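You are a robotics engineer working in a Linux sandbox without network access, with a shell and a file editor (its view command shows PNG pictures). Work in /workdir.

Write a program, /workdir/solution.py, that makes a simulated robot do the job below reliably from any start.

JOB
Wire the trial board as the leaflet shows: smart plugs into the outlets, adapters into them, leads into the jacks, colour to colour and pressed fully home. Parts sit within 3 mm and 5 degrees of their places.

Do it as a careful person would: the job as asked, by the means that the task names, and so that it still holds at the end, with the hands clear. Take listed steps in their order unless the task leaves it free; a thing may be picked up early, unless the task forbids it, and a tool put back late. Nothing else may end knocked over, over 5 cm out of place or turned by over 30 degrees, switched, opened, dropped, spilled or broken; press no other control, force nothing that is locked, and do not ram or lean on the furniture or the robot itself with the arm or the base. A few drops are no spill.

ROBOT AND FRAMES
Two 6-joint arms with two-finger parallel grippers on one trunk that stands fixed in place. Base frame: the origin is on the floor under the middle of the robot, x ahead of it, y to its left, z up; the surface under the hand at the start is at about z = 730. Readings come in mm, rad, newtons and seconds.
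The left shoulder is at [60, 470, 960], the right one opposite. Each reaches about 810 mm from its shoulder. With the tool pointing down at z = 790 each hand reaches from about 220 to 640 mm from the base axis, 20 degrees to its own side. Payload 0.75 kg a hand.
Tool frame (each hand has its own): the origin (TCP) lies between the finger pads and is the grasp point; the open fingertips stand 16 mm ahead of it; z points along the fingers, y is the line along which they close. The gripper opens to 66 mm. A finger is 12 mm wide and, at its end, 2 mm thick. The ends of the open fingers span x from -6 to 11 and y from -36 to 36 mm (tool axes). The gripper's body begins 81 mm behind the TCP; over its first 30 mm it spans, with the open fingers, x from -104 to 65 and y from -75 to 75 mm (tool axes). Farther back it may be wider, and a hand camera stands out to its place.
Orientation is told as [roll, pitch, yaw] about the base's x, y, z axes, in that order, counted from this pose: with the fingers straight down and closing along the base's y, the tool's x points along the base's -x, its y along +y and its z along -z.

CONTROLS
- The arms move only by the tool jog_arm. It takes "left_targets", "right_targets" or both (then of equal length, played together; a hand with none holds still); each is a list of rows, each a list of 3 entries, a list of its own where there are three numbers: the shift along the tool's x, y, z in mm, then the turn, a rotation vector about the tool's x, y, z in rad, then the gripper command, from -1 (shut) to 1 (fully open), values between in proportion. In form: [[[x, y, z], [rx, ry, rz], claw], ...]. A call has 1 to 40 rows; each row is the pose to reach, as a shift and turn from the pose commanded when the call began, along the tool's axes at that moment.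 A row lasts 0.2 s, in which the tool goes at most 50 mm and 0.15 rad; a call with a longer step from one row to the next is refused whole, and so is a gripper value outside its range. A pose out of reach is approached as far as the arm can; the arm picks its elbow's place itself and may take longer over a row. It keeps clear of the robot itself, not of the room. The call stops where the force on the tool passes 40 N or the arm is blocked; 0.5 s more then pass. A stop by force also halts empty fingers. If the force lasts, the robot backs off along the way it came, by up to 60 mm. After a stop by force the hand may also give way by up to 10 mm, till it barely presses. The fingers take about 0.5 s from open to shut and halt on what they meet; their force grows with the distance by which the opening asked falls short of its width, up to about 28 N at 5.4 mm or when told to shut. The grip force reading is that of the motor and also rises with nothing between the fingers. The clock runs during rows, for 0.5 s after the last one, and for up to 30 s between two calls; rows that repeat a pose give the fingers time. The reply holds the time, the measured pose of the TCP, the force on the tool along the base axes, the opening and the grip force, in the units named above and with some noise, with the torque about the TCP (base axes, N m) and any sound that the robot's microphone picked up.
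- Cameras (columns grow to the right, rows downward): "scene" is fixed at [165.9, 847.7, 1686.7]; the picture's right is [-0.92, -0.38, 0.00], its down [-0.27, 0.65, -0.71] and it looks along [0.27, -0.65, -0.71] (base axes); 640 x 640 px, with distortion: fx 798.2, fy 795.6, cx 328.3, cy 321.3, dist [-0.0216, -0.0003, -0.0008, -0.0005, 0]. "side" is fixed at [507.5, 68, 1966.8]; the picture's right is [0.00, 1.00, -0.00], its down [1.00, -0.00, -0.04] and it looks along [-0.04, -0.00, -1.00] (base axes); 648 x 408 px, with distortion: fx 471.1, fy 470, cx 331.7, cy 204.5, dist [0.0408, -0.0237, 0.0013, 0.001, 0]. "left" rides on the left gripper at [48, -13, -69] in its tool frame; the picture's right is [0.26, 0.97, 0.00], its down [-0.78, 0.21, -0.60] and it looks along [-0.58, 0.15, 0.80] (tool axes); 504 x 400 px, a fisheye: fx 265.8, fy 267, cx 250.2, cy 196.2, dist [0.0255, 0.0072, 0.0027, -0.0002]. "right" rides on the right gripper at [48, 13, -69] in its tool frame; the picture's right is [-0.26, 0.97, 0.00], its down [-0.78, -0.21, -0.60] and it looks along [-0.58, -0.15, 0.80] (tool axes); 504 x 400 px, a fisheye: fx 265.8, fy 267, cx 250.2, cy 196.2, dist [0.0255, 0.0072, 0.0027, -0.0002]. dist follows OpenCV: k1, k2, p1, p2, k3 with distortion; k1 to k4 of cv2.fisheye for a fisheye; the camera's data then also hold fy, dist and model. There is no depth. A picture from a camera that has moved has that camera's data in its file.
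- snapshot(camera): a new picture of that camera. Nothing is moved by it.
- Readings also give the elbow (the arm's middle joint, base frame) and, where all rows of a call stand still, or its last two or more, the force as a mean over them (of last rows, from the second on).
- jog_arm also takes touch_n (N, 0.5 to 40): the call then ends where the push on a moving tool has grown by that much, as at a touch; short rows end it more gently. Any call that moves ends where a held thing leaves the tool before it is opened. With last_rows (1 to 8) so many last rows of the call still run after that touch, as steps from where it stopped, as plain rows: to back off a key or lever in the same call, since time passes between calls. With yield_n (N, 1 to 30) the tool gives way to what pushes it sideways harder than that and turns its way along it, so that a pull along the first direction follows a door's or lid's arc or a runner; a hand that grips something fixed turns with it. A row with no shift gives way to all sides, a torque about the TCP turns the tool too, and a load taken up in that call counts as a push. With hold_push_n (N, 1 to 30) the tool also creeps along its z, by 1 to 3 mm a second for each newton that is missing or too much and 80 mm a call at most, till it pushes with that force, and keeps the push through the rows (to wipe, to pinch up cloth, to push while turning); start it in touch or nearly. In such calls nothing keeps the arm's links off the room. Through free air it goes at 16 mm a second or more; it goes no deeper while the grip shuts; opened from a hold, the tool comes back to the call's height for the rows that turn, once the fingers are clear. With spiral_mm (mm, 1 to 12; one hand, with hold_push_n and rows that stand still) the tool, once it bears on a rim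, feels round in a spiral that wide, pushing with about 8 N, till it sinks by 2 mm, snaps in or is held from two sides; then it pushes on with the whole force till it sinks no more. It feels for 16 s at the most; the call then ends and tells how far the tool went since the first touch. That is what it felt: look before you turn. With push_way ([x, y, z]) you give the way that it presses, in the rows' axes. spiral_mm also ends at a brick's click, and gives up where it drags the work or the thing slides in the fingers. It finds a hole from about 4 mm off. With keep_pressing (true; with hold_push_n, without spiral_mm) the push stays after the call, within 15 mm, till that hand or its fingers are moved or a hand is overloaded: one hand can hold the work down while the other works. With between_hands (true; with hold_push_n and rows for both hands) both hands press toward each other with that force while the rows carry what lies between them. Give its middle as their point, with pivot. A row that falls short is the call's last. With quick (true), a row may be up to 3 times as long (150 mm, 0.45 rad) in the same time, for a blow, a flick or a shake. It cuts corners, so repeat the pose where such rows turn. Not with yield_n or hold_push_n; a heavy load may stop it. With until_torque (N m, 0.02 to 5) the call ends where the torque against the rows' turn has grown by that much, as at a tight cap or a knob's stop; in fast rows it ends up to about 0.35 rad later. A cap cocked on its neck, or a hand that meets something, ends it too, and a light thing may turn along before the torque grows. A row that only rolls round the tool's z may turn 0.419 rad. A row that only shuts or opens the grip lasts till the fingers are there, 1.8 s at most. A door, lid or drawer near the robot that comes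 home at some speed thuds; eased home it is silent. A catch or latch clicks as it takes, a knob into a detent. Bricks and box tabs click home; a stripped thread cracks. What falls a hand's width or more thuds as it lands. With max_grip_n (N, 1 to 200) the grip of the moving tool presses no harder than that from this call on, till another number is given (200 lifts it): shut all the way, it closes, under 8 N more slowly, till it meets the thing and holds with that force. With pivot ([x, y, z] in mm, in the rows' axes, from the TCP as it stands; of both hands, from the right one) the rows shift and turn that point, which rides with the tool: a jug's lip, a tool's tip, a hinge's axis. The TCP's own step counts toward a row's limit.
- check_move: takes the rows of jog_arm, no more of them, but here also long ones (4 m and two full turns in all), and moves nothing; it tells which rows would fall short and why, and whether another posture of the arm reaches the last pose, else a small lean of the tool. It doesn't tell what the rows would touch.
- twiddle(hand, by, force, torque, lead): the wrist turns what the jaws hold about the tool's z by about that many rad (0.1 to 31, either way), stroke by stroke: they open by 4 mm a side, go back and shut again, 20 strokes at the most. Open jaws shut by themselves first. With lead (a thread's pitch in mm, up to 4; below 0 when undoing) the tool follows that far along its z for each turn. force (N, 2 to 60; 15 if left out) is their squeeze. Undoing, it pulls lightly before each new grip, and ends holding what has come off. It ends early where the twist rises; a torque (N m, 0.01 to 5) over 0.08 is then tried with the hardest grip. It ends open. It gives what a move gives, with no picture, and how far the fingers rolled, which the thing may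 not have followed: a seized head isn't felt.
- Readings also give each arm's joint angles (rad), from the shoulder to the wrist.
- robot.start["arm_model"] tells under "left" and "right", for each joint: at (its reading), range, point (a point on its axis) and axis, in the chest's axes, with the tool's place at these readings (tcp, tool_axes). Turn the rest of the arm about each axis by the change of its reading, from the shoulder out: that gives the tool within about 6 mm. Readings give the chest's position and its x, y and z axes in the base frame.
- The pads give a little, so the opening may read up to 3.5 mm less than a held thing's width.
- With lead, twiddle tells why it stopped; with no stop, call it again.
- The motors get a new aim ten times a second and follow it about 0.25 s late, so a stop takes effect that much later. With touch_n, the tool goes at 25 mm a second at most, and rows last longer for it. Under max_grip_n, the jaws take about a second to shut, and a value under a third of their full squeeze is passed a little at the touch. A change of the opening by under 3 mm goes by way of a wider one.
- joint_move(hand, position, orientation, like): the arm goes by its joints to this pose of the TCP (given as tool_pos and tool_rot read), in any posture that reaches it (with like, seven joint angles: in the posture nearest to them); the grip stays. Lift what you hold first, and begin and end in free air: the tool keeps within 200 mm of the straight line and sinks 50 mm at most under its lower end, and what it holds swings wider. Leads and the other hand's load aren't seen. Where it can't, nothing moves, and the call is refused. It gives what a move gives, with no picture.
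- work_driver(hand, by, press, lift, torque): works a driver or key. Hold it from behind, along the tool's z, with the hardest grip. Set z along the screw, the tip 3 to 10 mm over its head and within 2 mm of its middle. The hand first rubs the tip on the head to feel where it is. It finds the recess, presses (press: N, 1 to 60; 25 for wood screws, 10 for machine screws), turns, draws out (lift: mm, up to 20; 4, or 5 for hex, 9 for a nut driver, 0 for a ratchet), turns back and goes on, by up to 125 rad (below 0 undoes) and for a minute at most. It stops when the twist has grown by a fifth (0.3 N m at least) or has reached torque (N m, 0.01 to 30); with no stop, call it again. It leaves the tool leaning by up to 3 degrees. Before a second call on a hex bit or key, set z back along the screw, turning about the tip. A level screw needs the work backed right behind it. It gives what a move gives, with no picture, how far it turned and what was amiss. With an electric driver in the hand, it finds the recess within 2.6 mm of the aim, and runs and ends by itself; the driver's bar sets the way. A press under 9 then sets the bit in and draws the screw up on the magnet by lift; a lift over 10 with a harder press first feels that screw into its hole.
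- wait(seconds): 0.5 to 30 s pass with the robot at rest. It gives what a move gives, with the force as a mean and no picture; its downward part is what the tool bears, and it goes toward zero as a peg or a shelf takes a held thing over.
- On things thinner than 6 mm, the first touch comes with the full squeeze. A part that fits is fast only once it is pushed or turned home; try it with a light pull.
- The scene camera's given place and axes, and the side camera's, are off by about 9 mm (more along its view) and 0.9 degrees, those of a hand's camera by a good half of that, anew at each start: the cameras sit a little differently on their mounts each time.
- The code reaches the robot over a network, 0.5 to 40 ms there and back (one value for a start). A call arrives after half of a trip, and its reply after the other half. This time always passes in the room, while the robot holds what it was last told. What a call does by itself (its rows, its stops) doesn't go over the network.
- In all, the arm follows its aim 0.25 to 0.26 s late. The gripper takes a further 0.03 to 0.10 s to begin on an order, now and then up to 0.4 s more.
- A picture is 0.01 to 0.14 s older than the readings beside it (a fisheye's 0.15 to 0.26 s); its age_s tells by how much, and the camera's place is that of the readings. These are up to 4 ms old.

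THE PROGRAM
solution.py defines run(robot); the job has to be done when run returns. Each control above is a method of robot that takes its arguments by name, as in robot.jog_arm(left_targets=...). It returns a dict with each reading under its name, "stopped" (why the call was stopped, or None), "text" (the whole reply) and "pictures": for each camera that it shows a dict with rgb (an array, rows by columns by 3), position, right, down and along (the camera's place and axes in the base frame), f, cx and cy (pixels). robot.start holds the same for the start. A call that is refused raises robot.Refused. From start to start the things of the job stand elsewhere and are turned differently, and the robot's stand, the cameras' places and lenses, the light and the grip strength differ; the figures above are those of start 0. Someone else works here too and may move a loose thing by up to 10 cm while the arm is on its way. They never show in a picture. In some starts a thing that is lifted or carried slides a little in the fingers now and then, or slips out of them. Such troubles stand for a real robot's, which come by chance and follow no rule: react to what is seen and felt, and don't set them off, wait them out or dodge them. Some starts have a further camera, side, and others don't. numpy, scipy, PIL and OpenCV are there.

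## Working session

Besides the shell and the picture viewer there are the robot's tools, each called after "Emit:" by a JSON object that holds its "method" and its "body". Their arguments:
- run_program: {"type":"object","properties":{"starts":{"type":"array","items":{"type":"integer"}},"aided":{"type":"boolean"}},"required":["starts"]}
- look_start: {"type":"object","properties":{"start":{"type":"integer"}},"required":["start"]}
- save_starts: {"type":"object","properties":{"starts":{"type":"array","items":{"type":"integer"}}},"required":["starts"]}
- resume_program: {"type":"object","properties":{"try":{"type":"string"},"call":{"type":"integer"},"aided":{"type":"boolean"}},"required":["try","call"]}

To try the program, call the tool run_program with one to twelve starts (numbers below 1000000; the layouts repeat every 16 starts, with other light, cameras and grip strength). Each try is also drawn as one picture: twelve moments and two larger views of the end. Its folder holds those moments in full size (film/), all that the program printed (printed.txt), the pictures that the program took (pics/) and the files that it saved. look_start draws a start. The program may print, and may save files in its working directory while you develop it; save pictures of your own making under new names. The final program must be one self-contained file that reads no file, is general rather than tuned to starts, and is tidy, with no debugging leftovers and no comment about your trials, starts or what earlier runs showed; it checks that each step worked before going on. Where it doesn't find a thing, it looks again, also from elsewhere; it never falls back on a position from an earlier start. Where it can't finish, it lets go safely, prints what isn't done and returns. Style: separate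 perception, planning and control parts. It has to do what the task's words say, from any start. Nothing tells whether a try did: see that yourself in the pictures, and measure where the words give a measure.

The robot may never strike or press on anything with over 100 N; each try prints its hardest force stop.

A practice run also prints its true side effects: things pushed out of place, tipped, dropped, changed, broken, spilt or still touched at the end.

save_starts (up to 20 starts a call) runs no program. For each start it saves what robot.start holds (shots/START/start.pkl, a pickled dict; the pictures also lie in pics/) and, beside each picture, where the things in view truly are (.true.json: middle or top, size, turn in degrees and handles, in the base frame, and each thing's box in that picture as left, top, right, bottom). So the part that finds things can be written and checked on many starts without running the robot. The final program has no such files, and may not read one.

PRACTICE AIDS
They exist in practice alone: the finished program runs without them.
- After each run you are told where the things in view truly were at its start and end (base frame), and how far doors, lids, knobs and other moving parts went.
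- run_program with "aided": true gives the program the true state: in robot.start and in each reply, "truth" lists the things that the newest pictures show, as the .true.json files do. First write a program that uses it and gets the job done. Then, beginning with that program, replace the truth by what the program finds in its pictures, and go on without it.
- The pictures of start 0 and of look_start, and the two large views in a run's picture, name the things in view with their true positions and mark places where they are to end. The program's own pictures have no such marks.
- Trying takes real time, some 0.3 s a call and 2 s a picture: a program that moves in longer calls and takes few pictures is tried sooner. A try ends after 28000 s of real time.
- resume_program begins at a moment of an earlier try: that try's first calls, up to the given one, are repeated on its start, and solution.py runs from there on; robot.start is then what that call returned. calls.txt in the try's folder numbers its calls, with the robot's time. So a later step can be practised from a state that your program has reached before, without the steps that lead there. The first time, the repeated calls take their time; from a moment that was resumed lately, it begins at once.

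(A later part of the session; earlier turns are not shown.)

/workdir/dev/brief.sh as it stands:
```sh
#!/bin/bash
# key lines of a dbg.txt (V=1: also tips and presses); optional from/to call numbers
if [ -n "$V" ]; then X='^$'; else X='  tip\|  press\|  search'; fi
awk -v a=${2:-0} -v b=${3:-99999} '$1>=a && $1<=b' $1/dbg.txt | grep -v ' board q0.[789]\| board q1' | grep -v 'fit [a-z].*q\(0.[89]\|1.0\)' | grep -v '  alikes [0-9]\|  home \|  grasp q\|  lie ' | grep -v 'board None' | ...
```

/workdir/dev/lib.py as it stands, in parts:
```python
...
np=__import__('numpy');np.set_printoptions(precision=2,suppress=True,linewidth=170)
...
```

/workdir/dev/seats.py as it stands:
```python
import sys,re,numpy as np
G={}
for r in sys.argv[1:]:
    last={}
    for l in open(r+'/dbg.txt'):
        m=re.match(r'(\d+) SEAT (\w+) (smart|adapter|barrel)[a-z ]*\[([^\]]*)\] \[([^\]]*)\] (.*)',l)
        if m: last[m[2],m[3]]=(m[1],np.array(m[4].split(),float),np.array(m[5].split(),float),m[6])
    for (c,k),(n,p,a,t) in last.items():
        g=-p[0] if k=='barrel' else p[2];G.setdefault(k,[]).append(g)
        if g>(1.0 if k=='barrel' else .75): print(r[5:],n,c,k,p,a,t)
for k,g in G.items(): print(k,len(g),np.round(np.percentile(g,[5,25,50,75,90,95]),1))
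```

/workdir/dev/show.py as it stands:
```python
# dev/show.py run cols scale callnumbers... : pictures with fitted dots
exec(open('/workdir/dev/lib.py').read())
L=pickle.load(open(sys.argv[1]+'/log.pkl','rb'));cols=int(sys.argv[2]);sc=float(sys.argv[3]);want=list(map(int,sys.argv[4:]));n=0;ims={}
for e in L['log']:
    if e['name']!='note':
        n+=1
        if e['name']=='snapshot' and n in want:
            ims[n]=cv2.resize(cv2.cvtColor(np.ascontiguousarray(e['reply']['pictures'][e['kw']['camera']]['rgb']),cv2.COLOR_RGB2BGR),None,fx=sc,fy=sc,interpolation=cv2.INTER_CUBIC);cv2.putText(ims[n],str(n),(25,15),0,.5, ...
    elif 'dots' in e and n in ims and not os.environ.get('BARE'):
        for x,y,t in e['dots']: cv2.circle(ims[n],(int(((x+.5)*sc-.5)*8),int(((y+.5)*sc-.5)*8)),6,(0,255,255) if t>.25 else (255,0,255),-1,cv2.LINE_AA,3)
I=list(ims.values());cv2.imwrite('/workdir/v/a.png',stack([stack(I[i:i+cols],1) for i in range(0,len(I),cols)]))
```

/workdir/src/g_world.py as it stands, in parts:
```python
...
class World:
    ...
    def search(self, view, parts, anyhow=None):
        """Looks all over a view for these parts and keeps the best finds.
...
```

Emit:
{"method": "run_program", "body": {"starts": [128,129,130,131,132,133,134,135,136,137,138,139]}}

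```text
start 128: the program ran to its end; ended at 702 s after 448 calls; force stops 0; side effects: none; picture: runs/021_start128/film.png
truly, at the start (base frame, mm): green smart plug middle [631.0, -290.0, 762.0], turned -107.0 degrees; red smart plug middle [611.0, -357.0, 762.0], turned -107.0 degrees; blue smart plug middle [652.0, -223.0, 762.0], turned -107.0 degrees; green adapter middle [655.0, 322.0, 760.0], turned -102.0 degrees; red adapter middle [637.0, 239.0, 760.0], turned -102.0 degrees; blue adapter middle [619.0, 156.0, 760.0], turned -102.0 degrees; green barrel plug middle [379.0, 382.0, 736.0], turned -102.0 degrees; red barrel plug middle [361.0, 299.0, 736.0], turned -102.0 degrees; blue barrel plug middle [343.0, 216.0, 736.0], turned -102.0 degrees; red adapter lead middle [492.0, 270.0, 735.0]; blue adapter lead middle [474.0, 187.0, 735.0]; green adapter lead middle [510.0, 353.0, 735.0]; adapter holder middle [650.0, 236.0, 740.0], turned -102.0 degrees; smart plug holder middle [636.0, -292.0, 740.0], turned -107.0 degrees
truly, at the end (base frame, mm): green smart plug middle [500.0, 95.0, 781.0], turned -90.0 degrees; red smart plug middle [500.0, 30.0, 781.0], turned -90.0 degrees; blue smart plug middle [500.0, -35.0, 781.0], turned -90.0 degrees; green adapter middle [492.0, 95.0, 816.0], turned -90.0 degrees; red adapter middle [492.0, 30.0, 816.0], turned -90.0 degrees; blue adapter middle [492.0, -35.0, 816.0], turned -90.0 degrees; green barrel plug middle [486.0, -144.0, 772.0], turned 90.0 degrees; red barrel plug middle [486.0, -194.0, 772.0], turned 90.0 degrees; blue barrel plug middle [486.0, -94.0, 772.0], turned 90.0 degrees; red adapter lead middle [428.0, -89.0, 771.0]; smart plug holder middle [636.0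, -292.0, 740.0], turned -107.0 degrees; adapter holder middle [650.0, 236.0, 740.0], turned -102.0 degrees; blue adapter lead middle [419.0, -58.0, 757.0]
Done: all nine plugs are seated.

start 129: the program ran to its end; ended at 664 s after 427 calls; force stops 1, the hardest at 40 N; side effects: none; picture: runs/021_start129/film.png
truly, at the start (base frame, mm): green smart plug middle [597.0, -281.0, 762.0], turned -59.0 degrees; red smart plug middle [634.0, -341.0, 762.0], turned -59.0 degrees; blue smart plug middle [561.0, -222.0, 762.0], turned -59.0 degrees; green adapter middle [661.0, 411.0, 760.0], turned -90.0 degrees; red adapter middle [660.0, 326.0, 760.0], turned -90.0 degrees; blue adapter middle [660.0, 241.0, 760.0], turned -90.0 degrees; green barrel plug middle [377.0, 412.0, 736.0], turned -90.0 degrees; red barrel plug middle [377.0, 327.0, 736.0], turned -90.0 degrees; blue barrel plug middle [377.0, 242.0, 736.0], turned -90.0 degrees; red adapter lead middle [510.0, 327.0, 736.0]; blue adapter lead middle [531.0, 288.0, 736.0]; green adapter lead middle [512.0, 411.0, 735.0]; smart plug holder middle [601.0, -279.0, 740.0], turned -59.0 degrees
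truly, at the end (base frame, mm): green smart plug middle [500.0, 195.0, 781.0], turned -90.0 degrees; red smart plug middle [499.0, 130.0, 781.0], turned -90.0 degrees; blue smart plug middle [500.0, 65.0, 781.0], turned -90.0 degrees; green adapter middle [492.0, 195.0, 816.0], turned -90.0 degrees; red adapter middle [491.0, 130.0, 816.0], turned -90.0 degrees; blue adapter middle [492.0, 65.0, 816.0], turned -90.0 degrees; green barrel plug middle [486.0, -44.0, 772.0], turned 90.0 degrees; red barrel plug middle [486.0, -94.0, 772.0], turned -90.0 degrees; blue barrel plug middle [485.0, 6.0, 770.0], turned -4.0 degrees; smart plug holder middle [601.0, -279.0, 740.0], turned -58.0 degrees; green adapter lead middle [425.0, 70.0, 769.0]; adapter holder middle [673.0, 326.0, 740.0], turned -90.0 degrees; blue adapter lead middle [416.0, 68.0, 759.0]
Done: all nine plugs are seated.

start 130: the program ran to its end; ended at 733 s after 471 calls; force stops 2, the hardest at 40 N; side effects: none; picture: runs/021_start130/film.png
truly, at the start (base frame, mm): green smart plug middle [565.0, -417.0, 762.0], turned -83.0 degrees; red smart plug middle [573.0, -486.0, 762.0], turned -83.0 degrees; blue smart plug middle [557.0, -347.0, 762.0], turned -83.0 degrees; green adapter middle [669.0, 281.0, 760.0], turned -92.0 degrees; red adapter middle [665.0, 196.0, 760.0], turned -92.0 degrees; blue adapter middle [662.0, 111.0, 760.0], turned -92.0 degrees; green barrel plug middle [386.0, 293.0, 736.0], turned -92.0 degrees; red barrel plug middle [382.0, 208.0, 736.0], turned -92.0 degrees; blue barrel plug middle [379.0, 123.0, 736.0], turned -92.0 degrees; red adapter lead middle [517.0, 202.0, 735.0]; blue adapter lead middle [524.0, 150.0, 735.0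]; green adapter lead middle [520.0, 287.0, 735.0]; adapter holder middle [678.0, 196.0, 740.0], turned -92.0 degrees
truly, at the end (base frame, mm): green smart plug middle [500.0, 95.0, 781.0], turned -90.0 degrees; red smart plug middle [500.0, 30.0, 781.0], turned -90.0 degrees; blue smart plug middle [500.0, -35.0, 781.0], turned -90.0 degrees; green adapter middle [492.0, 95.0, 816.0], turned -90.0 degrees; red adapter middle [492.0, 30.0, 816.0], turned -90.0 degrees; blue adapter middle [492.0, -35.0, 816.0], turned -90.0 degrees; green barrel plug middle [486.0, -144.0, 772.0], turned 90.0 degrees; red barrel plug middle [486.0, -194.0, 772.0], turned 90.0 degrees; blue barrel plug middle [486.0, -94.0, 772.0], turned 90.0 degrees; smart plug holder middle [570.0, -416.0, 740.0], turned -83.0 degrees; red adapter lead middle [429.0, -88.0, 772.0]; blue adapter lead middle [403.0, -62.0, 758.0]
Done: all nine plugs are seated.

start 131: the program ran to its end; ended at 742 s after 452 calls; force stops 0; side effects: none; picture: runs/021_start131/film.png
truly, at the start (base frame, mm): green smart plug middle [532.0, -394.0, 762.0], turned -87.0 degrees; red smart plug middle [536.0, -463.0, 762.0], turned -87.0 degrees; blue smart plug middle [528.0, -324.0, 762.0], turned -87.0 degrees; green adapter middle [703.0, 450.0, 760.0], turned -70.0 degrees; red adapter middle [731.0, 370.0, 760.0], turned -70.0 degrees; blue adapter middle [760.0, 290.0, 760.0], turned -70.0 degrees; green barrel plug middle [436.0, 355.0, 736.0], turned -70.0 degrees; red barrel plug middle [464.0, 275.0, 736.0], turned -70.0 degrees; blue barrel plug middle [493.0, 195.0, 736.0], turned -70.0 degrees
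truly, at the end (base frame, mm): green smart plug middle [500.0, 95.0, 781.0], turned -90.0 degrees; red smart plug middle [500.0, 30.0, 781.0], turned -90.0 degrees; blue smart plug middle [500.0, -35.0, 781.0], turned -90.0 degrees; green adapter middle [492.0, 95.0, 816.0], turned -90.0 degrees; red adapter middle [492.0, 30.0, 816.0], turned -90.0 degrees; blue adapter middle [492.0, -35.0, 816.0], turned -91.0 degrees; green barrel plug middle [486.0, -144.0, 772.0], turned -90.0 degrees; red barrel plug middle [486.0, -194.0, 772.0], turned 89.0 degrees; blue barrel plug middle [486.0, -94.0, 772.0], turned 90.0 degrees; smart plug holder middle [537.0, -393.0, 740.0], turned -87.0 degrees; red adapter lead middle [427.0, -87.0, 769.0]; blue adapter lead middle [419.0, -60.0, 758.0]
Done: all nine plugs are seated.

start 132: the program ran to its end; ended at 693 s after 435 calls; force stops 0; side effects: none; picture: runs/021_start132/film.png
truly, at the start (base frame, mm): green smart plug middle [611.0, -352.0, 762.0], turned -60.0 degrees; red smart plug middle [647.0, -412.0, 762.0], turned -60.0 degrees; blue smart plug middle [576.0, -292.0, 762.0], turned -60.0 degrees; green adapter middle [626.0, 337.0, 760.0], turned -97.0 degrees; red adapter middle [616.0, 252.0, 760.0], turned -97.0 degrees; blue adapter middle [605.0, 168.0, 760.0], turned -97.0 degrees; green barrel plug middle [345.0, 372.0, 736.0], turned -97.0 degrees; red barrel plug middle [335.0, 287.0, 736.0], turned -97.0 degrees; blue barrel plug middle [324.0, 203.0, 736.0], turned -97.0 degrees
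truly, at the end (base frame, mm): green smart plug middle [500.0, 95.0, 781.0], turned -90.0 degrees; red smart plug middle [500.0, 30.0, 781.0], turned -90.0 degrees; blue smart plug middle [500.0, -35.0, 781.0], turned -90.0 degrees; green adapter middle [492.0, 95.0, 816.0], turned -90.0 degrees; red adapter middle [492.0, 30.0, 816.0], turned -90.0 degrees; blue adapter middle [492.0, -35.0, 816.0], turned -90.0 degrees; green barrel plug middle [486.0, -144.0, 772.0], turned 90.0 degrees; red barrel plug middle [486.0, -194.0, 772.0], turned 90.0 degrees; blue barrel plug middle [486.0, -94.0, 772.0], turned 90.0 degrees; smart plug holder middle [616.0, -349.0, 740.0], turned -59.0 degrees; adapter holder middle [628.0, 251.0, 740.0], turned -97.0 degrees; red adapter lead middle [428.0, -88.0, 771.0]; blue adapter lead middle [419.0, -58.0, 757.0]
Done: all nine plugs are seated.

start 133: the program ran to its end; ended at 646 s after 410 calls; force stops 0; side effects: none; picture: runs/021_start133/film.png
truly, at the start (base frame, mm): green smart plug middle [406.0, -350.0, 762.0], turned -82.0 degrees; red smart plug middle [416.0, -420.0, 762.0], turned -82.0 degrees; blue smart plug middle [397.0, -281.0, 762.0], turned -82.0 degrees; green adapter middle [661.0, 344.0, 760.0], turned -94.0 degrees; red adapter middle [656.0, 259.0, 760.0], turned -94.0 degrees; blue adapter middle [650.0, 175.0, 760.0], turned -94.0 degrees; green barrel plug middle [379.0, 363.0, 736.0], turned -94.0 degrees; red barrel plug middle [373.0, 278.0, 736.0], turned -94.0 degrees; blue barrel plug middle [368.0, 193.0, 736.0], turned -94.0 degrees; blue adapter lead middle [502.0, 184.0, 735.0]; red adapter lead middle [507.0, 269.0, 735.0]; smart plug holder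 middle [411.0, -350.0, 740.0], turned -82.0 degrees; green adapter lead middle [513.0, 354.0, 735.0]
truly, at the end (base frame, mm): green smart plug middle [500.0, 95.0, 781.0], turned -90.0 degrees; red smart plug middle [500.0, 30.0, 781.0], turned -90.0 degrees; blue smart plug middle [500.0, -35.0, 781.0], turned -90.0 degrees; green adapter middle [492.0, 95.0, 816.0], turned -90.0 degrees; red adapter middle [492.0, 30.0, 816.0], turned -90.0 degrees; blue adapter middle [492.0, -35.0, 816.0], turned -90.0 degrees; green barrel plug middle [486.0, -144.0, 772.0], turned 90.0 degrees; red barrel plug middle [486.0, -194.0, 772.0], turned 90.0 degrees; blue barrel plug middle [486.0, -94.0, 772.0], turned 90.0 degrees; smart plug holder middle [411.0, -349.0, 740.0], turned -82.0 degrees; red adapter lead middle [429.0, -88.0, 771.0]; blue adapter lead middle [421.0, -57.0, 756.0]; adapter holder middle [668.0, 259.0, 740.0], turned -94.0 degrees
Done: all nine plugs are seated.

start 134: the program ran to its end; ended at 830 s after 497 calls; force stops 0; side effects: none; picture: runs/021_start134/film.png
truly, at the start (base frame, mm): green smart plug middle [588.0, -373.0, 762.0], turned -72.0 degrees; red smart plug middle [609.0, -439.0, 762.0], turned -72.0 degrees; blue smart plug middle [566.0, -306.0, 762.0], turned -72.0 degrees; green adapter middle [651.0, 333.0, 760.0], turned -101.0 degrees; red adapter middle [635.0, 250.0, 760.0], turned -101.0 degrees; blue adapter middle [618.0, 167.0, 760.0], turned -101.0 degrees; green barrel plug middle [373.0, 388.0, 736.0], turned -101.0 degrees; red barrel plug middle [357.0, 305.0, 736.0], turned -101.0 degrees; blue barrel plug middle [340.0, 222.0, 736.0], turned -101.0 degrees; blue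 adapter lead middle [472.0, 195.0, 735.0]; red adapter lead middle [489.0, 278.0, 735.0]; green adapter lead middle [505.0, 362.0, 735.0]; adapter holder middle [647.0, 248.0, 740.0], turned -101.0 degrees
truly, at the end (base frame, mm): green smart plug middle [500.0, 95.0, 781.0], turned -90.0 degrees; red smart plug middle [500.0, 30.0, 781.0], turned -90.0 degrees; blue smart plug middle [500.0, -35.0, 781.0], turned -90.0 degrees; green adapter middle [492.0, 95.0, 816.0], turned -90.0 degrees; red adapter middle [492.0, 30.0, 816.0], turned -90.0 degrees; blue adapter middle [492.0, -35.0, 816.0], turned -90.0 degrees; green barrel plug middle [486.0, -144.0, 772.0], turned 89.0 degrees; red barrel plug middle [486.0, -194.0, 772.0], turned 90.0 degrees; blue barrel plug middle [486.0, -94.0, 772.0], turned -11.0 degrees; smart plug holder middle [592.0, -371.0, 740.0], turned -72.0 degrees; red adapter lead middle [429.0, -89.0, 771.0]; adapter holder middle [641.0, 249.0, 740.0], turned -100.0 degrees; blue adapter lead middle [415.0, -55.0, 763.0]
Done: all nine plugs are seated.

start 135: the program ran to its end; ended at 691 s after 419 calls; force stops 1, the hardest at 40 N; side effects: none; picture: runs/021_start135/film.png
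truly, at the start (base frame, mm): green smart plug middle [372.0, -369.0, 762.0], turned -104.0 degrees; red smart plug middle [355.0, -437.0, 762.0], turned -104.0 degrees; blue smart plug middle [388.0, -301.0, 762.0], turned -104.0 degrees; green adapter middle [670.0, 450.0, 760.0], turned -68.0 degrees; red adapter middle [703.0, 371.0, 760.0], turned -68.0 degrees; blue adapter middle [735.0, 293.0, 760.0], turned -68.0 degrees; green barrel plug middle [408.0, 342.0, 736.0], turned -68.0 degrees; red barrel plug middle [441.0, 263.0, 736.0], turned -68.0 degrees; blue barrel plug middle [473.0, 184.0, 736.0], turned -68.0 degrees; smart plug holder middle [377.0, -370.0, 740.0], turned -104.0 degrees; leaflet middle [730.0, -191.0, 863.0], turned -105.0 degrees
truly, at the end (base frame, mm): green smart plug middle [500.0, 95.0, 781.0], turned -90.0 degrees; red smart plug middle [500.0, 30.0, 781.0], turned -90.0 degrees; blue smart plug middle [500.0, -35.0, 781.0], turned -90.0 degrees; green adapter middle [492.0, 95.0, 816.0], turned -90.0 degrees; red adapter middle [492.0, 30.0, 816.0], turned -90.0 degrees; blue adapter middle [492.0, -35.0, 816.0], turned -90.0 degrees; green barrel plug middle [486.0, -144.0, 772.0], turned 91.0 degrees; red barrel plug middle [486.0, -194.0, 772.0], turned 90.0 degrees; blue barrel plug middle [486.0, -94.0, 772.0], turned 90.0 degrees; smart plug holder middle [377.0, -370.0, 740.0], turned -104.0 degrees; red adapter lead middle [437.0, -88.0, 769.0]; blue adapter lead middle [422.0, -59.0, 757.0]
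Done: all nine plugs are seated.

start 136: the program ran to its end; ended at 721 s after 444 calls; force stops 0; side effects: none; picture: runs/021_start136/film.png
truly, at the start (base frame, mm): green smart plug middle [386.0, -395.0, 762.0], turned -113.0 degrees; red smart plug middle [359.0, -460.0, 762.0], turned -113.0 degrees; blue smart plug middle [413.0, -331.0, 762.0], turned -113.0 degrees; green adapter middle [748.0, 368.0, 760.0], turned -96.0 degrees; red adapter middle [738.0, 283.0, 760.0], turned -96.0 degrees; blue adapter middle [729.0, 199.0, 760.0], turned -96.0 degrees; green barrel plug middle [466.0, 399.0, 736.0], turned -96.0 degrees; red barrel plug middle [457.0, 315.0, 736.0], turned -96.0 degrees; blue barrel plug middle [447.0, 230.0, 736.0], turned -96.0 degrees; smart plug holder middle [391.0, -397.0, 740.0], turned -113.0 degrees
truly, at the end (base frame, mm): green smart plug middle [500.0, 95.0, 781.0], turned -90.0 degrees; red smart plug middle [500.0, 30.0, 781.0], turned -90.0 degrees; blue smart plug middle [500.0, -35.0, 781.0], turned -90.0 degrees; green adapter middle [492.0, 95.0, 816.0], turned -90.0 degrees; red adapter middle [492.0, 30.0, 816.0], turned -90.0 degrees; blue adapter middle [492.0, -35.0, 816.0], turned -90.0 degrees; green barrel plug middle [486.0, -144.0, 772.0], turned 90.0 degrees; red barrel plug middle [486.0, -194.0, 772.0], turned 90.0 degrees; blue barrel plug middle [486.0, -94.0, 772.0], turned 90.0 degrees; smart plug holder middle [391.0, -398.0, 740.0], turned -113.0 degrees; red adapter lead middle [427.0, -89.0, 771.0]; blue adapter lead middle [416.0, -57.0, 758.0]
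Done: all nine plugs are seated.

start 137: the program ran to its end; ended at 683 s after 427 calls; force stops 0; side effects: none; picture: runs/021_start137/film.png
truly, at the start (base frame, mm): green smart plug middle [446.0, -362.0, 762.0], turned -59.0 degrees; red smart plug middle [482.0, -422.0, 762.0], turned -59.0 degrees; blue smart plug middle [411.0, -302.0, 762.0], turned -59.0 degrees; green adapter middle [647.0, 260.0, 760.0], turned -94.0 degrees; red adapter middle [641.0, 175.0, 760.0], turned -94.0 degrees; blue adapter middle [635.0, 90.0, 760.0], turned -94.0 degrees; green barrel plug middle [364.0, 278.0, 736.0], turned -94.0 degrees; red barrel plug middle [358.0, 193.0, 736.0], turned -94.0 degrees; blue barrel plug middle [353.0, 109.0, 736.0], turned -94.0 degrees; smart plug holder middle [450.0, -359.0, 740.0], turned -59.0 degrees; leaflet middle [739.0, -187.0, 863.0], turned -85.0 degrees; red adapter lead middle [493.0, 184.0, 735.0]; blue adapter lead middle [512.0, 149.0, 737.0]; green adapter lead middle [498.0, 269.0, 735.0]
truly, at the end (base frame, mm): green smart plug middle [500.0, 95.0, 781.0], turned -90.0 degrees; red smart plug middle [500.0, 30.0, 781.0], turned -90.0 degrees; blue smart plug middle [500.0, -35.0, 781.0], turned -90.0 degrees; green adapter middle [492.0, 95.0, 816.0], turned -90.0 degrees; red adapter middle [492.0, 30.0, 816.0], turned -90.0 degrees; blue adapter middle [492.0, -35.0, 816.0], turned -89.0 degrees; green barrel plug middle [486.0, -144.0, 772.0], turned 91.0 degrees; red barrel plug middle [486.0, -194.0, 772.0], turned 90.0 degrees; blue barrel plug middle [486.0, -94.0, 771.0], turned 90.0 degrees; smart plug holder middle [451.0, -359.0, 740.0], turned -59.0 degrees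; red adapter lead middle [426.0, -98.0, 762.0]
Done: all nine plugs are seated.

start 138: the program ran to its end; ended at 858 s after 512 calls; force stops 0; side effects: none; picture: runs/021_start138/film.png
truly, at the start (base frame, mm): green smart plug middle [549.0, -341.0, 762.0], turned -127.0 degrees; red smart plug middle [507.0, -397.0, 762.0], turned -127.0 degrees; blue smart plug middle [592.0, -285.0, 762.0], turned -127.0 degrees; green adapter middle [596.0, 350.0, 760.0], turned -72.0 degrees; red adapter middle [622.0, 269.0, 760.0], turned -72.0 degrees; blue adapter middle [648.0, 188.0, 760.0], turned -72.0 degrees; green barrel plug middle [326.0, 264.0, 736.0], turned -72.0 degrees; red barrel plug middle [352.0, 183.0, 736.0], turned -72.0 degrees; blue barrel plug middle [378.0, 102.0, 736.0], turned -72.0 degrees; blue adapter lead middle [502.0, 166.0, 735.0]; red adapter lead middle [480.0, 223.0, 735.0]; green adapter lead middle [454.0, 304.0, 735.0]; smart plug holder middle [553.0, -344.0, 740.0], turned -127.0 degrees; adapter holder middle [634.0, 273.0, 740.0], turned -72.0 degrees
truly, at the end (base frame, mm): green smart plug middle [500.0, 95.0, 781.0], turned -90.0 degrees; red smart plug middle [500.0, 30.0, 781.0], turned -90.0 degrees; blue smart plug middle [500.0, -35.0, 781.0], turned -90.0 degrees; green adapter middle [492.0, 95.0, 816.0], turned -90.0 degrees; red adapter middle [492.0, 30.0, 816.0], turned -90.0 degrees; blue adapter middle [492.0, -34.0, 816.0], turned -90.0 degrees; green barrel plug middle [486.0, -144.0, 772.0], turned -90.0 degrees; red barrel plug middle [486.0, -194.0, 772.0], turned -91.0 degrees; blue barrel plug middle [486.0, -94.0, 772.0], turned 90.0 degrees; smart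 plug holder middle [552.0, -345.0, 740.0], turned -127.0 degrees; adapter holder middle [632.0, 273.0, 740.0], turned -71.0 degrees; red adapter lead middle [430.0, -78.0, 769.0]; blue adapter lead middle [409.0, -68.0, 761.0]
Done: all nine plugs are seated.

start 139: the program ran to its end; ended at 688 s after 430 calls; force stops 0; side effects: none; picture: runs/021_start139/film.png
truly, at the start (base frame, mm): green smart plug middle [640.0, -360.0, 762.0], turned -73.0 degrees; red smart plug middle [660.0, -427.0, 762.0], turned -73.0 degrees; blue smart plug middle [620.0, -293.0, 762.0], turned -73.0 degrees; green adapter middle [614.0, 403.0, 760.0], turned -75.0 degrees; red adapter middle [636.0, 321.0, 760.0], turned -75.0 degrees; blue adapter middle [659.0, 239.0, 760.0], turned -75.0 degrees; green barrel plug middle [341.0, 328.0, 736.0], turned -75.0 degrees; red barrel plug middle [363.0, 246.0, 736.0], turned -75.0 degrees; blue barrel plug middle [386.0, 164.0, 736.0], turned -75.0 degrees; blue adapter lead middle [515.0, 199.0, 735.0]; red adapter lead middle [493.0, 281.0, 735.0]; green adapter lead middle [470.0, 363.0, 735.0]; smart plug holder middle [645.0, -359.0, 740.0], turned -73.0 degrees
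truly, at the end (base frame, mm): green smart plug middle [500.0, 95.0, 781.0], turned -90.0 degrees; red smart plug middle [500.0, 30.0, 781.0], turned -90.0 degrees; blue smart plug middle [500.0, -35.0, 781.0], turned -90.0 degrees; green adapter middle [492.0, 95.0, 816.0], turned -90.0 degrees; red adapter middle [491.0, 30.0, 816.0], turned -90.0 degrees; blue adapter middle [492.0, -35.0, 816.0], turned -90.0 degrees; green barrel plug middle [486.0, -144.0, 772.0], turned -90.0 degrees; red barrel plug middle [486.0, -194.0, 772.0], turned 90.0 degrees; blue barrel plug middle [486.0, -94.0, 772.0], turned 90.0 degrees; smart plug holder middle [645.0, -359.0, 740.0], turned -73.0 degrees; red adapter lead middle [434.0, -89.0, 772.0]; adapter holder middle [647.0, 324.0, 740.0], turned -74.0 degrees; blue adapter lead middle [415.0, -52.0, 765.0]
Done: all nine plugs are seated.
```

```bash
cd /workdir; python3 dev/seats.py runs/021_*; grep -h "barrel" runs/021_start129/dbg.txt | grep "SEAT\|  lie"; n=$(grep "INSERT blue barrel" runs/021_start129/dbg.txt | head -1 | cut -d' ' -f1); V=1 dev/brief.sh runs/021_start129 $n $((n+35)) | cut -c1-110; for r in runs/021_*; do echo "== $r $(grep -c PUT_DOWN $r/dbg.txt) $(dev/brief.sh $r | grep -E 'PRINT|NOT SEAT|NO SNAP|UPSET|SNATCH|LAY|SLID' | grep -v 'Done' | cut -c1-60 | tr '\n' ';')"; done
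```

```text
021_start130 387 blue barrel [-1.3 -0.6  1.1] [-11.9  -0.6  -1.5] seated snapped
021_start130 465 green barrel [-1.1 -0.3 -0. ] [ 0.8 -0.4 -0.9] seated snapped
021_start131 361 blue barrel [-1.1 -0.9  0.7] [-8.7  0.2 -1.3] seated snapped
021_start131 446 green barrel [-1.1  0.2  0.2] [ 0.5  0.4 -0.3] seated snapped
021_start133 404 green barrel [-1.1 -0.8  0.3] [-9.8 -0.7 -1.6] seated snapped
021_start134 58 blue smart [-0.1  0.1  0.9] [ 0.4 -0.9 -0.1] seated snapped
021_start135 342 blue barrel [-1.2 -0.7  0.6] [-9.5 -0.6 -1.6] seated snapped
021_start137 357 blue barrel [-1.1 -0.1 -0.5] [ 0.5 -0.  -1.1] seated snapped
021_start137 381 red barrel [-1.1 -1.  -0. ] [-11.7  -1.   -2.1] seated snapped
021_start138 506 green barrel [-1.2 -0.2 -0.5] [-44.5   0.2  -0.2] seated snapped
021_start139 305 green adapter [0.2 0.1 1.1] [-0.4 -1.2  0.2] seated snapped
021_start139 333 blue barrel [-1.1 -0.5  0.2] [-40.4   1.3  -0.8] seated snapped
021_start139 424 green barrel [-1.3  0.   0.4] [44.9  0.2  0.1] seated snapped
smart 36 [-0.2  0.   0.1  0.3  0.4  0.5]
adapter 36 [-0.   0.1  0.3  0.5  0.6  0.6]
barrel 36 [0.4 0.8 1.  1.1 1.2 1.2]
352   lie blue barrel plug [-1.   0.4 -2.9] [-0.7 -1.1  0.1]
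352 SEAT blue barrel plug [-1.   0.4 -2.9] [-0.7 -1.1  0.1] seated snapped
380   lie red barrel plug [-0.3 -0.3 -0.5] [-0.9 -0.4 -0.4]
380 SEAT red barrel plug [-0.3 -0.3 -0.5] [-0.9 -0.4 -0.4] seated snapped
421   lie green barrel plug [-0.8 -0.3 -0.4] [ 1.6  0.  -0.6]
421 SEAT green barrel plug [-0.8 -0.3 -0.4] [ 1.6  0.  -0.6] seated snapped
423   lie blue barrel plug [-0.7  0.5 -2.8] [-2.4 -1.4  1. ]
423   lie red barrel plug [-0.  -0.3 -0.5] [-1.4  0.   0.4]
423   lie green barrel plug [-0.5 -0.6 -0.4] [ 0.5 -0.1 -0.8]
329 INSERT blueB left gap 11.9 grasp [0.7 -19.2 -1.6]
331 tip [1.1 0.2] d 18.9 rot [-1.3 0 -0.2] F [-6. 8.7 3.4] snaps 6
334 tip [0.6 -3.5] d 5.5 rot [-0.8 0.4 -0.] F [-10.1 12. 2.3] snaps 6
338 tip [0.4 -0.4] d 3.2 rot [-1.3 0.1 -0.1] F [-13.4 18.9 1.9] snaps 6
340 tip [0.4 -0.5] d -2.2 rot [-0.9 1.5 0.5] F [-21.4 24.6 3.5] snaps 6
340 press 4
342 tip [0.2 -0.6] d -3.6 rot [-0.8 1.3 0.3] F [-24.7 25.9 5.4] snaps 6
342 press 4
344 tip [0 -0.5] d -6.5 rot [-0.8 1.1 0.5] F [-24.6 23.9 4.6] snaps 7
344 press 8
346 tip [-0.1 -0.4] d -7.2 rot [-0.7 0.6 0.2] F [-20.4 14.2 7.2] snaps 7
346 press 12
348 tip [-1. -2.4] d -7.9 rot [-0.5 -0.7 -0.1] F [-9. -7.7 8.1] snaps 7
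348 press 16
349 PRINT stopped in row 4 (left hand): 40 N 
352 SEAT blueB [-1. 0.4 -2.9] [-0.7 -1.1 0.1] seated snapped
352 PICK redB right at [396.6 -59.7 737.2] y-60 up[0 -0.5 0.9] pitch 15
363 INSERT redB right gap 11.7 grasp [-0.4 -16.9 -0.8]
== runs/021_start128 6 
== runs/021_start129 7 349 PRINT stopped in row 4 (left hand): 40 N ;
== runs/021_start130 6 51 PRINT stopped in row 7 (right hand): 40 N ;54 SEAT blueS [-0.2 -0.1 -0.1] [0.5 0.3 0.1] seated NO SNAP;80 SEAT blueS [-0.2 0 0.1] [0.2 0.2 -0.3] seated NO SNAP;384 PRINT stopped in row 4 (right hand): 40 N ;
== runs/021_start131 7 265 SLID q0.92 [1.1 -0.2 0.2] [-0.8 -3.4 -0.3];
== runs/021_start132 6 
== runs/021_start133 5 
== runs/021_start134 7 164 PRINT stopped in row 7 (left hand): the held thing left ;183 SLID q0.90 [2.3 0 -3.9] [0.1 -3. -0.7];198 PRINT stopped in row 7 (right hand): the held thing left;207 PRINT the blueA has moved;210 PRINT the blueA has moved;215 PRINT the blueA has moved;293 SLID q0.98 [1.7 0.2 -1.2] [0.2 -4.3 -0.1];
== runs/021_start135 7 30 SLID q0.89 [0.8 -0.1 -2.4] [-0.1 -2.2 -0.1];62 SLID q0.99 [1.4 -0.1 -2.5] [-0.2 0.3 0.];166 SLID q0.96 [-0.6 0.1 -2.4] [0.7 3.5 -0.1];216 SLID q0.98 [0.1 -0.3 1.2] [0.5 -5.5 -1.4];339 PRINT stopped in row 4 (right hand): 40 N ;
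== runs/021_start136 7 251 SLID q0.90 [1. -0.1 1.1] [-0.4 -3.7 0.];259 SEAT redA [-0.7 0 1.8] [0.1 -2. -0.] NOT SEATED NO SNAP;
== runs/021_start137 6 106 SLID q0.94 [1. -0.2 0.1] [-0.6 -3.2 -0.1];235 SLID q0.93 [1.7 -0.3 -2.3] [-0.5 -3.8 -0.1];311 SLID q0.95 [0.5 -0.1 -2.1] [-0.3 -2.3 -0.2];
== runs/021_start138 9 52 PRINT stopped in row 8 (right hand): the held thing left ;68 PRINT stopped in row 22 (right hand): the held thing left;80 PRINT the redS is not where it was;166 SLID q0.90 [-6.3 -0.2 -0.6] [-0.4 -1. -0.1];281 SLID q0.96 [1.3 0.1 -2.3] [-0.1 -3. 0.2];
== runs/021_start139 6 26 SLID q0.90 [1.4 0.1 -5.5] [0.2 -4.1 0.2];69 SLID q0.87 [0.5 -0.1 -5.8] [-0.1 -1.7 0.3];125 SLID q0.98 [2.1 -0.2 -3.4] [0.1 -0.7 0.1];
```

View /workdir/runs/021_start129/film.png

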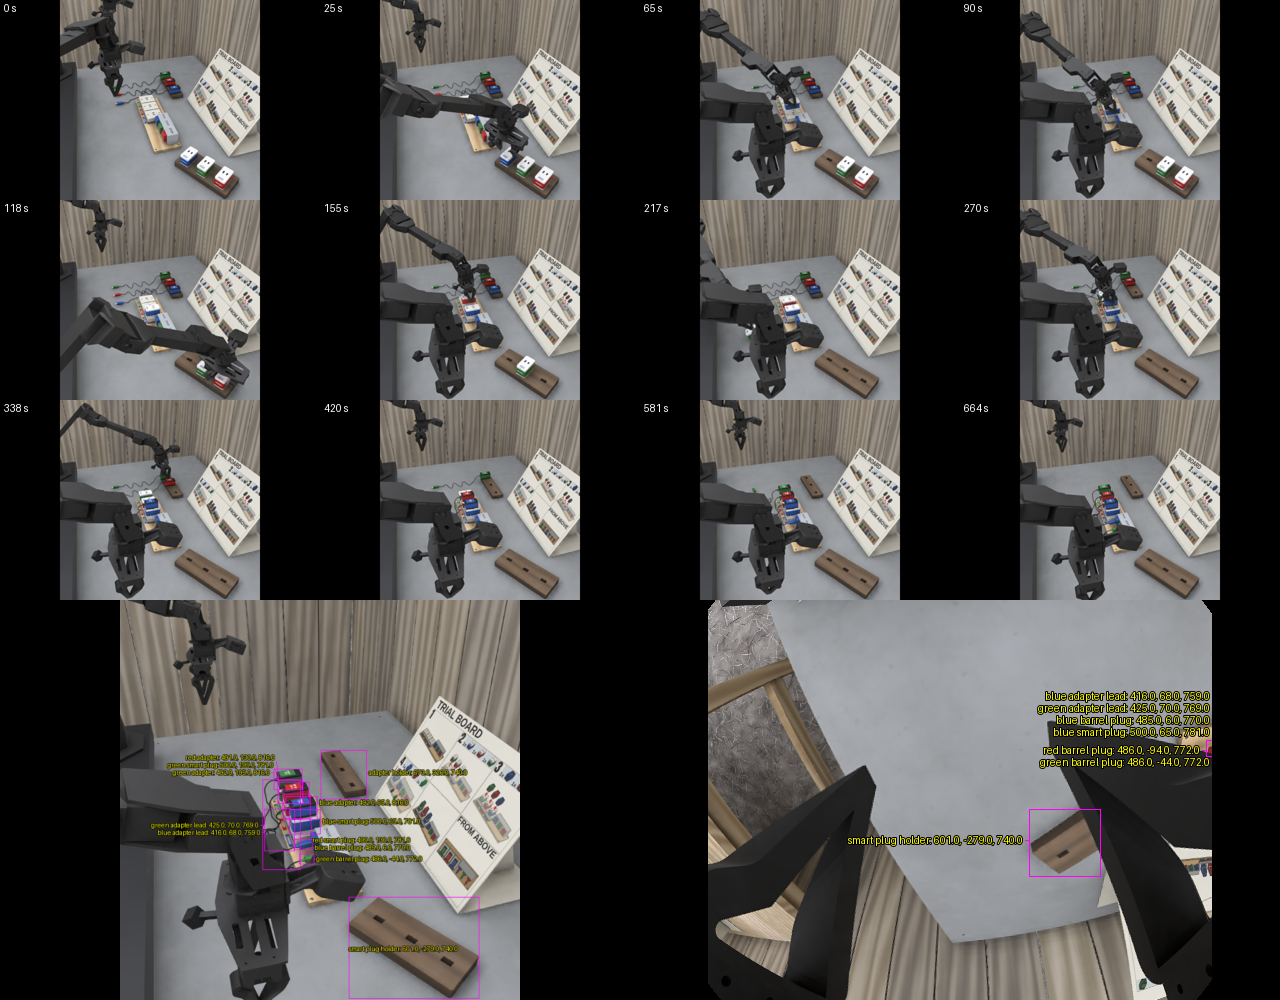

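```bash
cd /workdir; BARE=1 python3 dev/show.py runs/021_start129 3 1 344 346 348 352 421 423; cp v/a.png v/r1.png; cat dev/zoom.py | head -20; python3 - <<'E'
import cv2,numpy as np
a=cv2.imread('/workdir/v/r1.png');T=[]
for i in range(6):
    r,c=divmod(i,3);im=a[r*400:(r+1)*400,c*504:(c+1)*504]
    T.append(cv2.resize(im[60:260,150:350],None,fx=3,fy=3,interpolation=cv2.INTER_CUBIC))
cv2.imwrite('/workdir/v/a.png',np.vstack([np.hstack(T[:3]),np.hstack(T[3:])]))
E
grep -h "SEAT.*barrel" runs/01[6789]_*/dbg.txt runs/02*/dbg.txt | python3 -c "
import sys,re,numpy as np
P=np.array([np.array(re.search(r'\[([^\]]*)\]',l)[1].split(),float) for l in sys.stdin]);m=np.hypot(P[:,1],P[:,2]);print(len(P),np.percentile(m,[50,75,90,95,99]).round(1));print(P[m>1.5])"
```

```text
def zoom(im,box,s,grid=0):
    x0,y0,x1,y1=map(int,box);return cv2.resize(im[y0:y1,x0:x1],None,fx=s,fy=s,interpolation=cv2.INTER_CUBIC)
def stack(I,axis=0):
    o=1-axis;m=max(i.shape[o] for i in I)
    return np.concatenate([np.pad(i,[(0,m-i.shape[0] if o==0 else 0),(0,m-i.shape[1] if o==1 else 0),(0,0)]) for i in I],axis)
183 [0.7 1.  1.3 1.6 3.3]
[[ 1.5 -0.6 -1.4]
 [ 0.4  0.  -1.6]
 [-1.3 -0.5 -2.8]
 [-1.3  0.3 -1.6]
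 [-4.8 -0.8 -5.3]
 [-0.6 -0.2 -1.8]
 [ 1.2 -1.4 -4.9]
 [-1.2  0.1 -1.7]
 [-1.7 -0.4  2. ]
 [-1.5 -0.7  1.7]
 [-1.   0.4 -2.9]]
```

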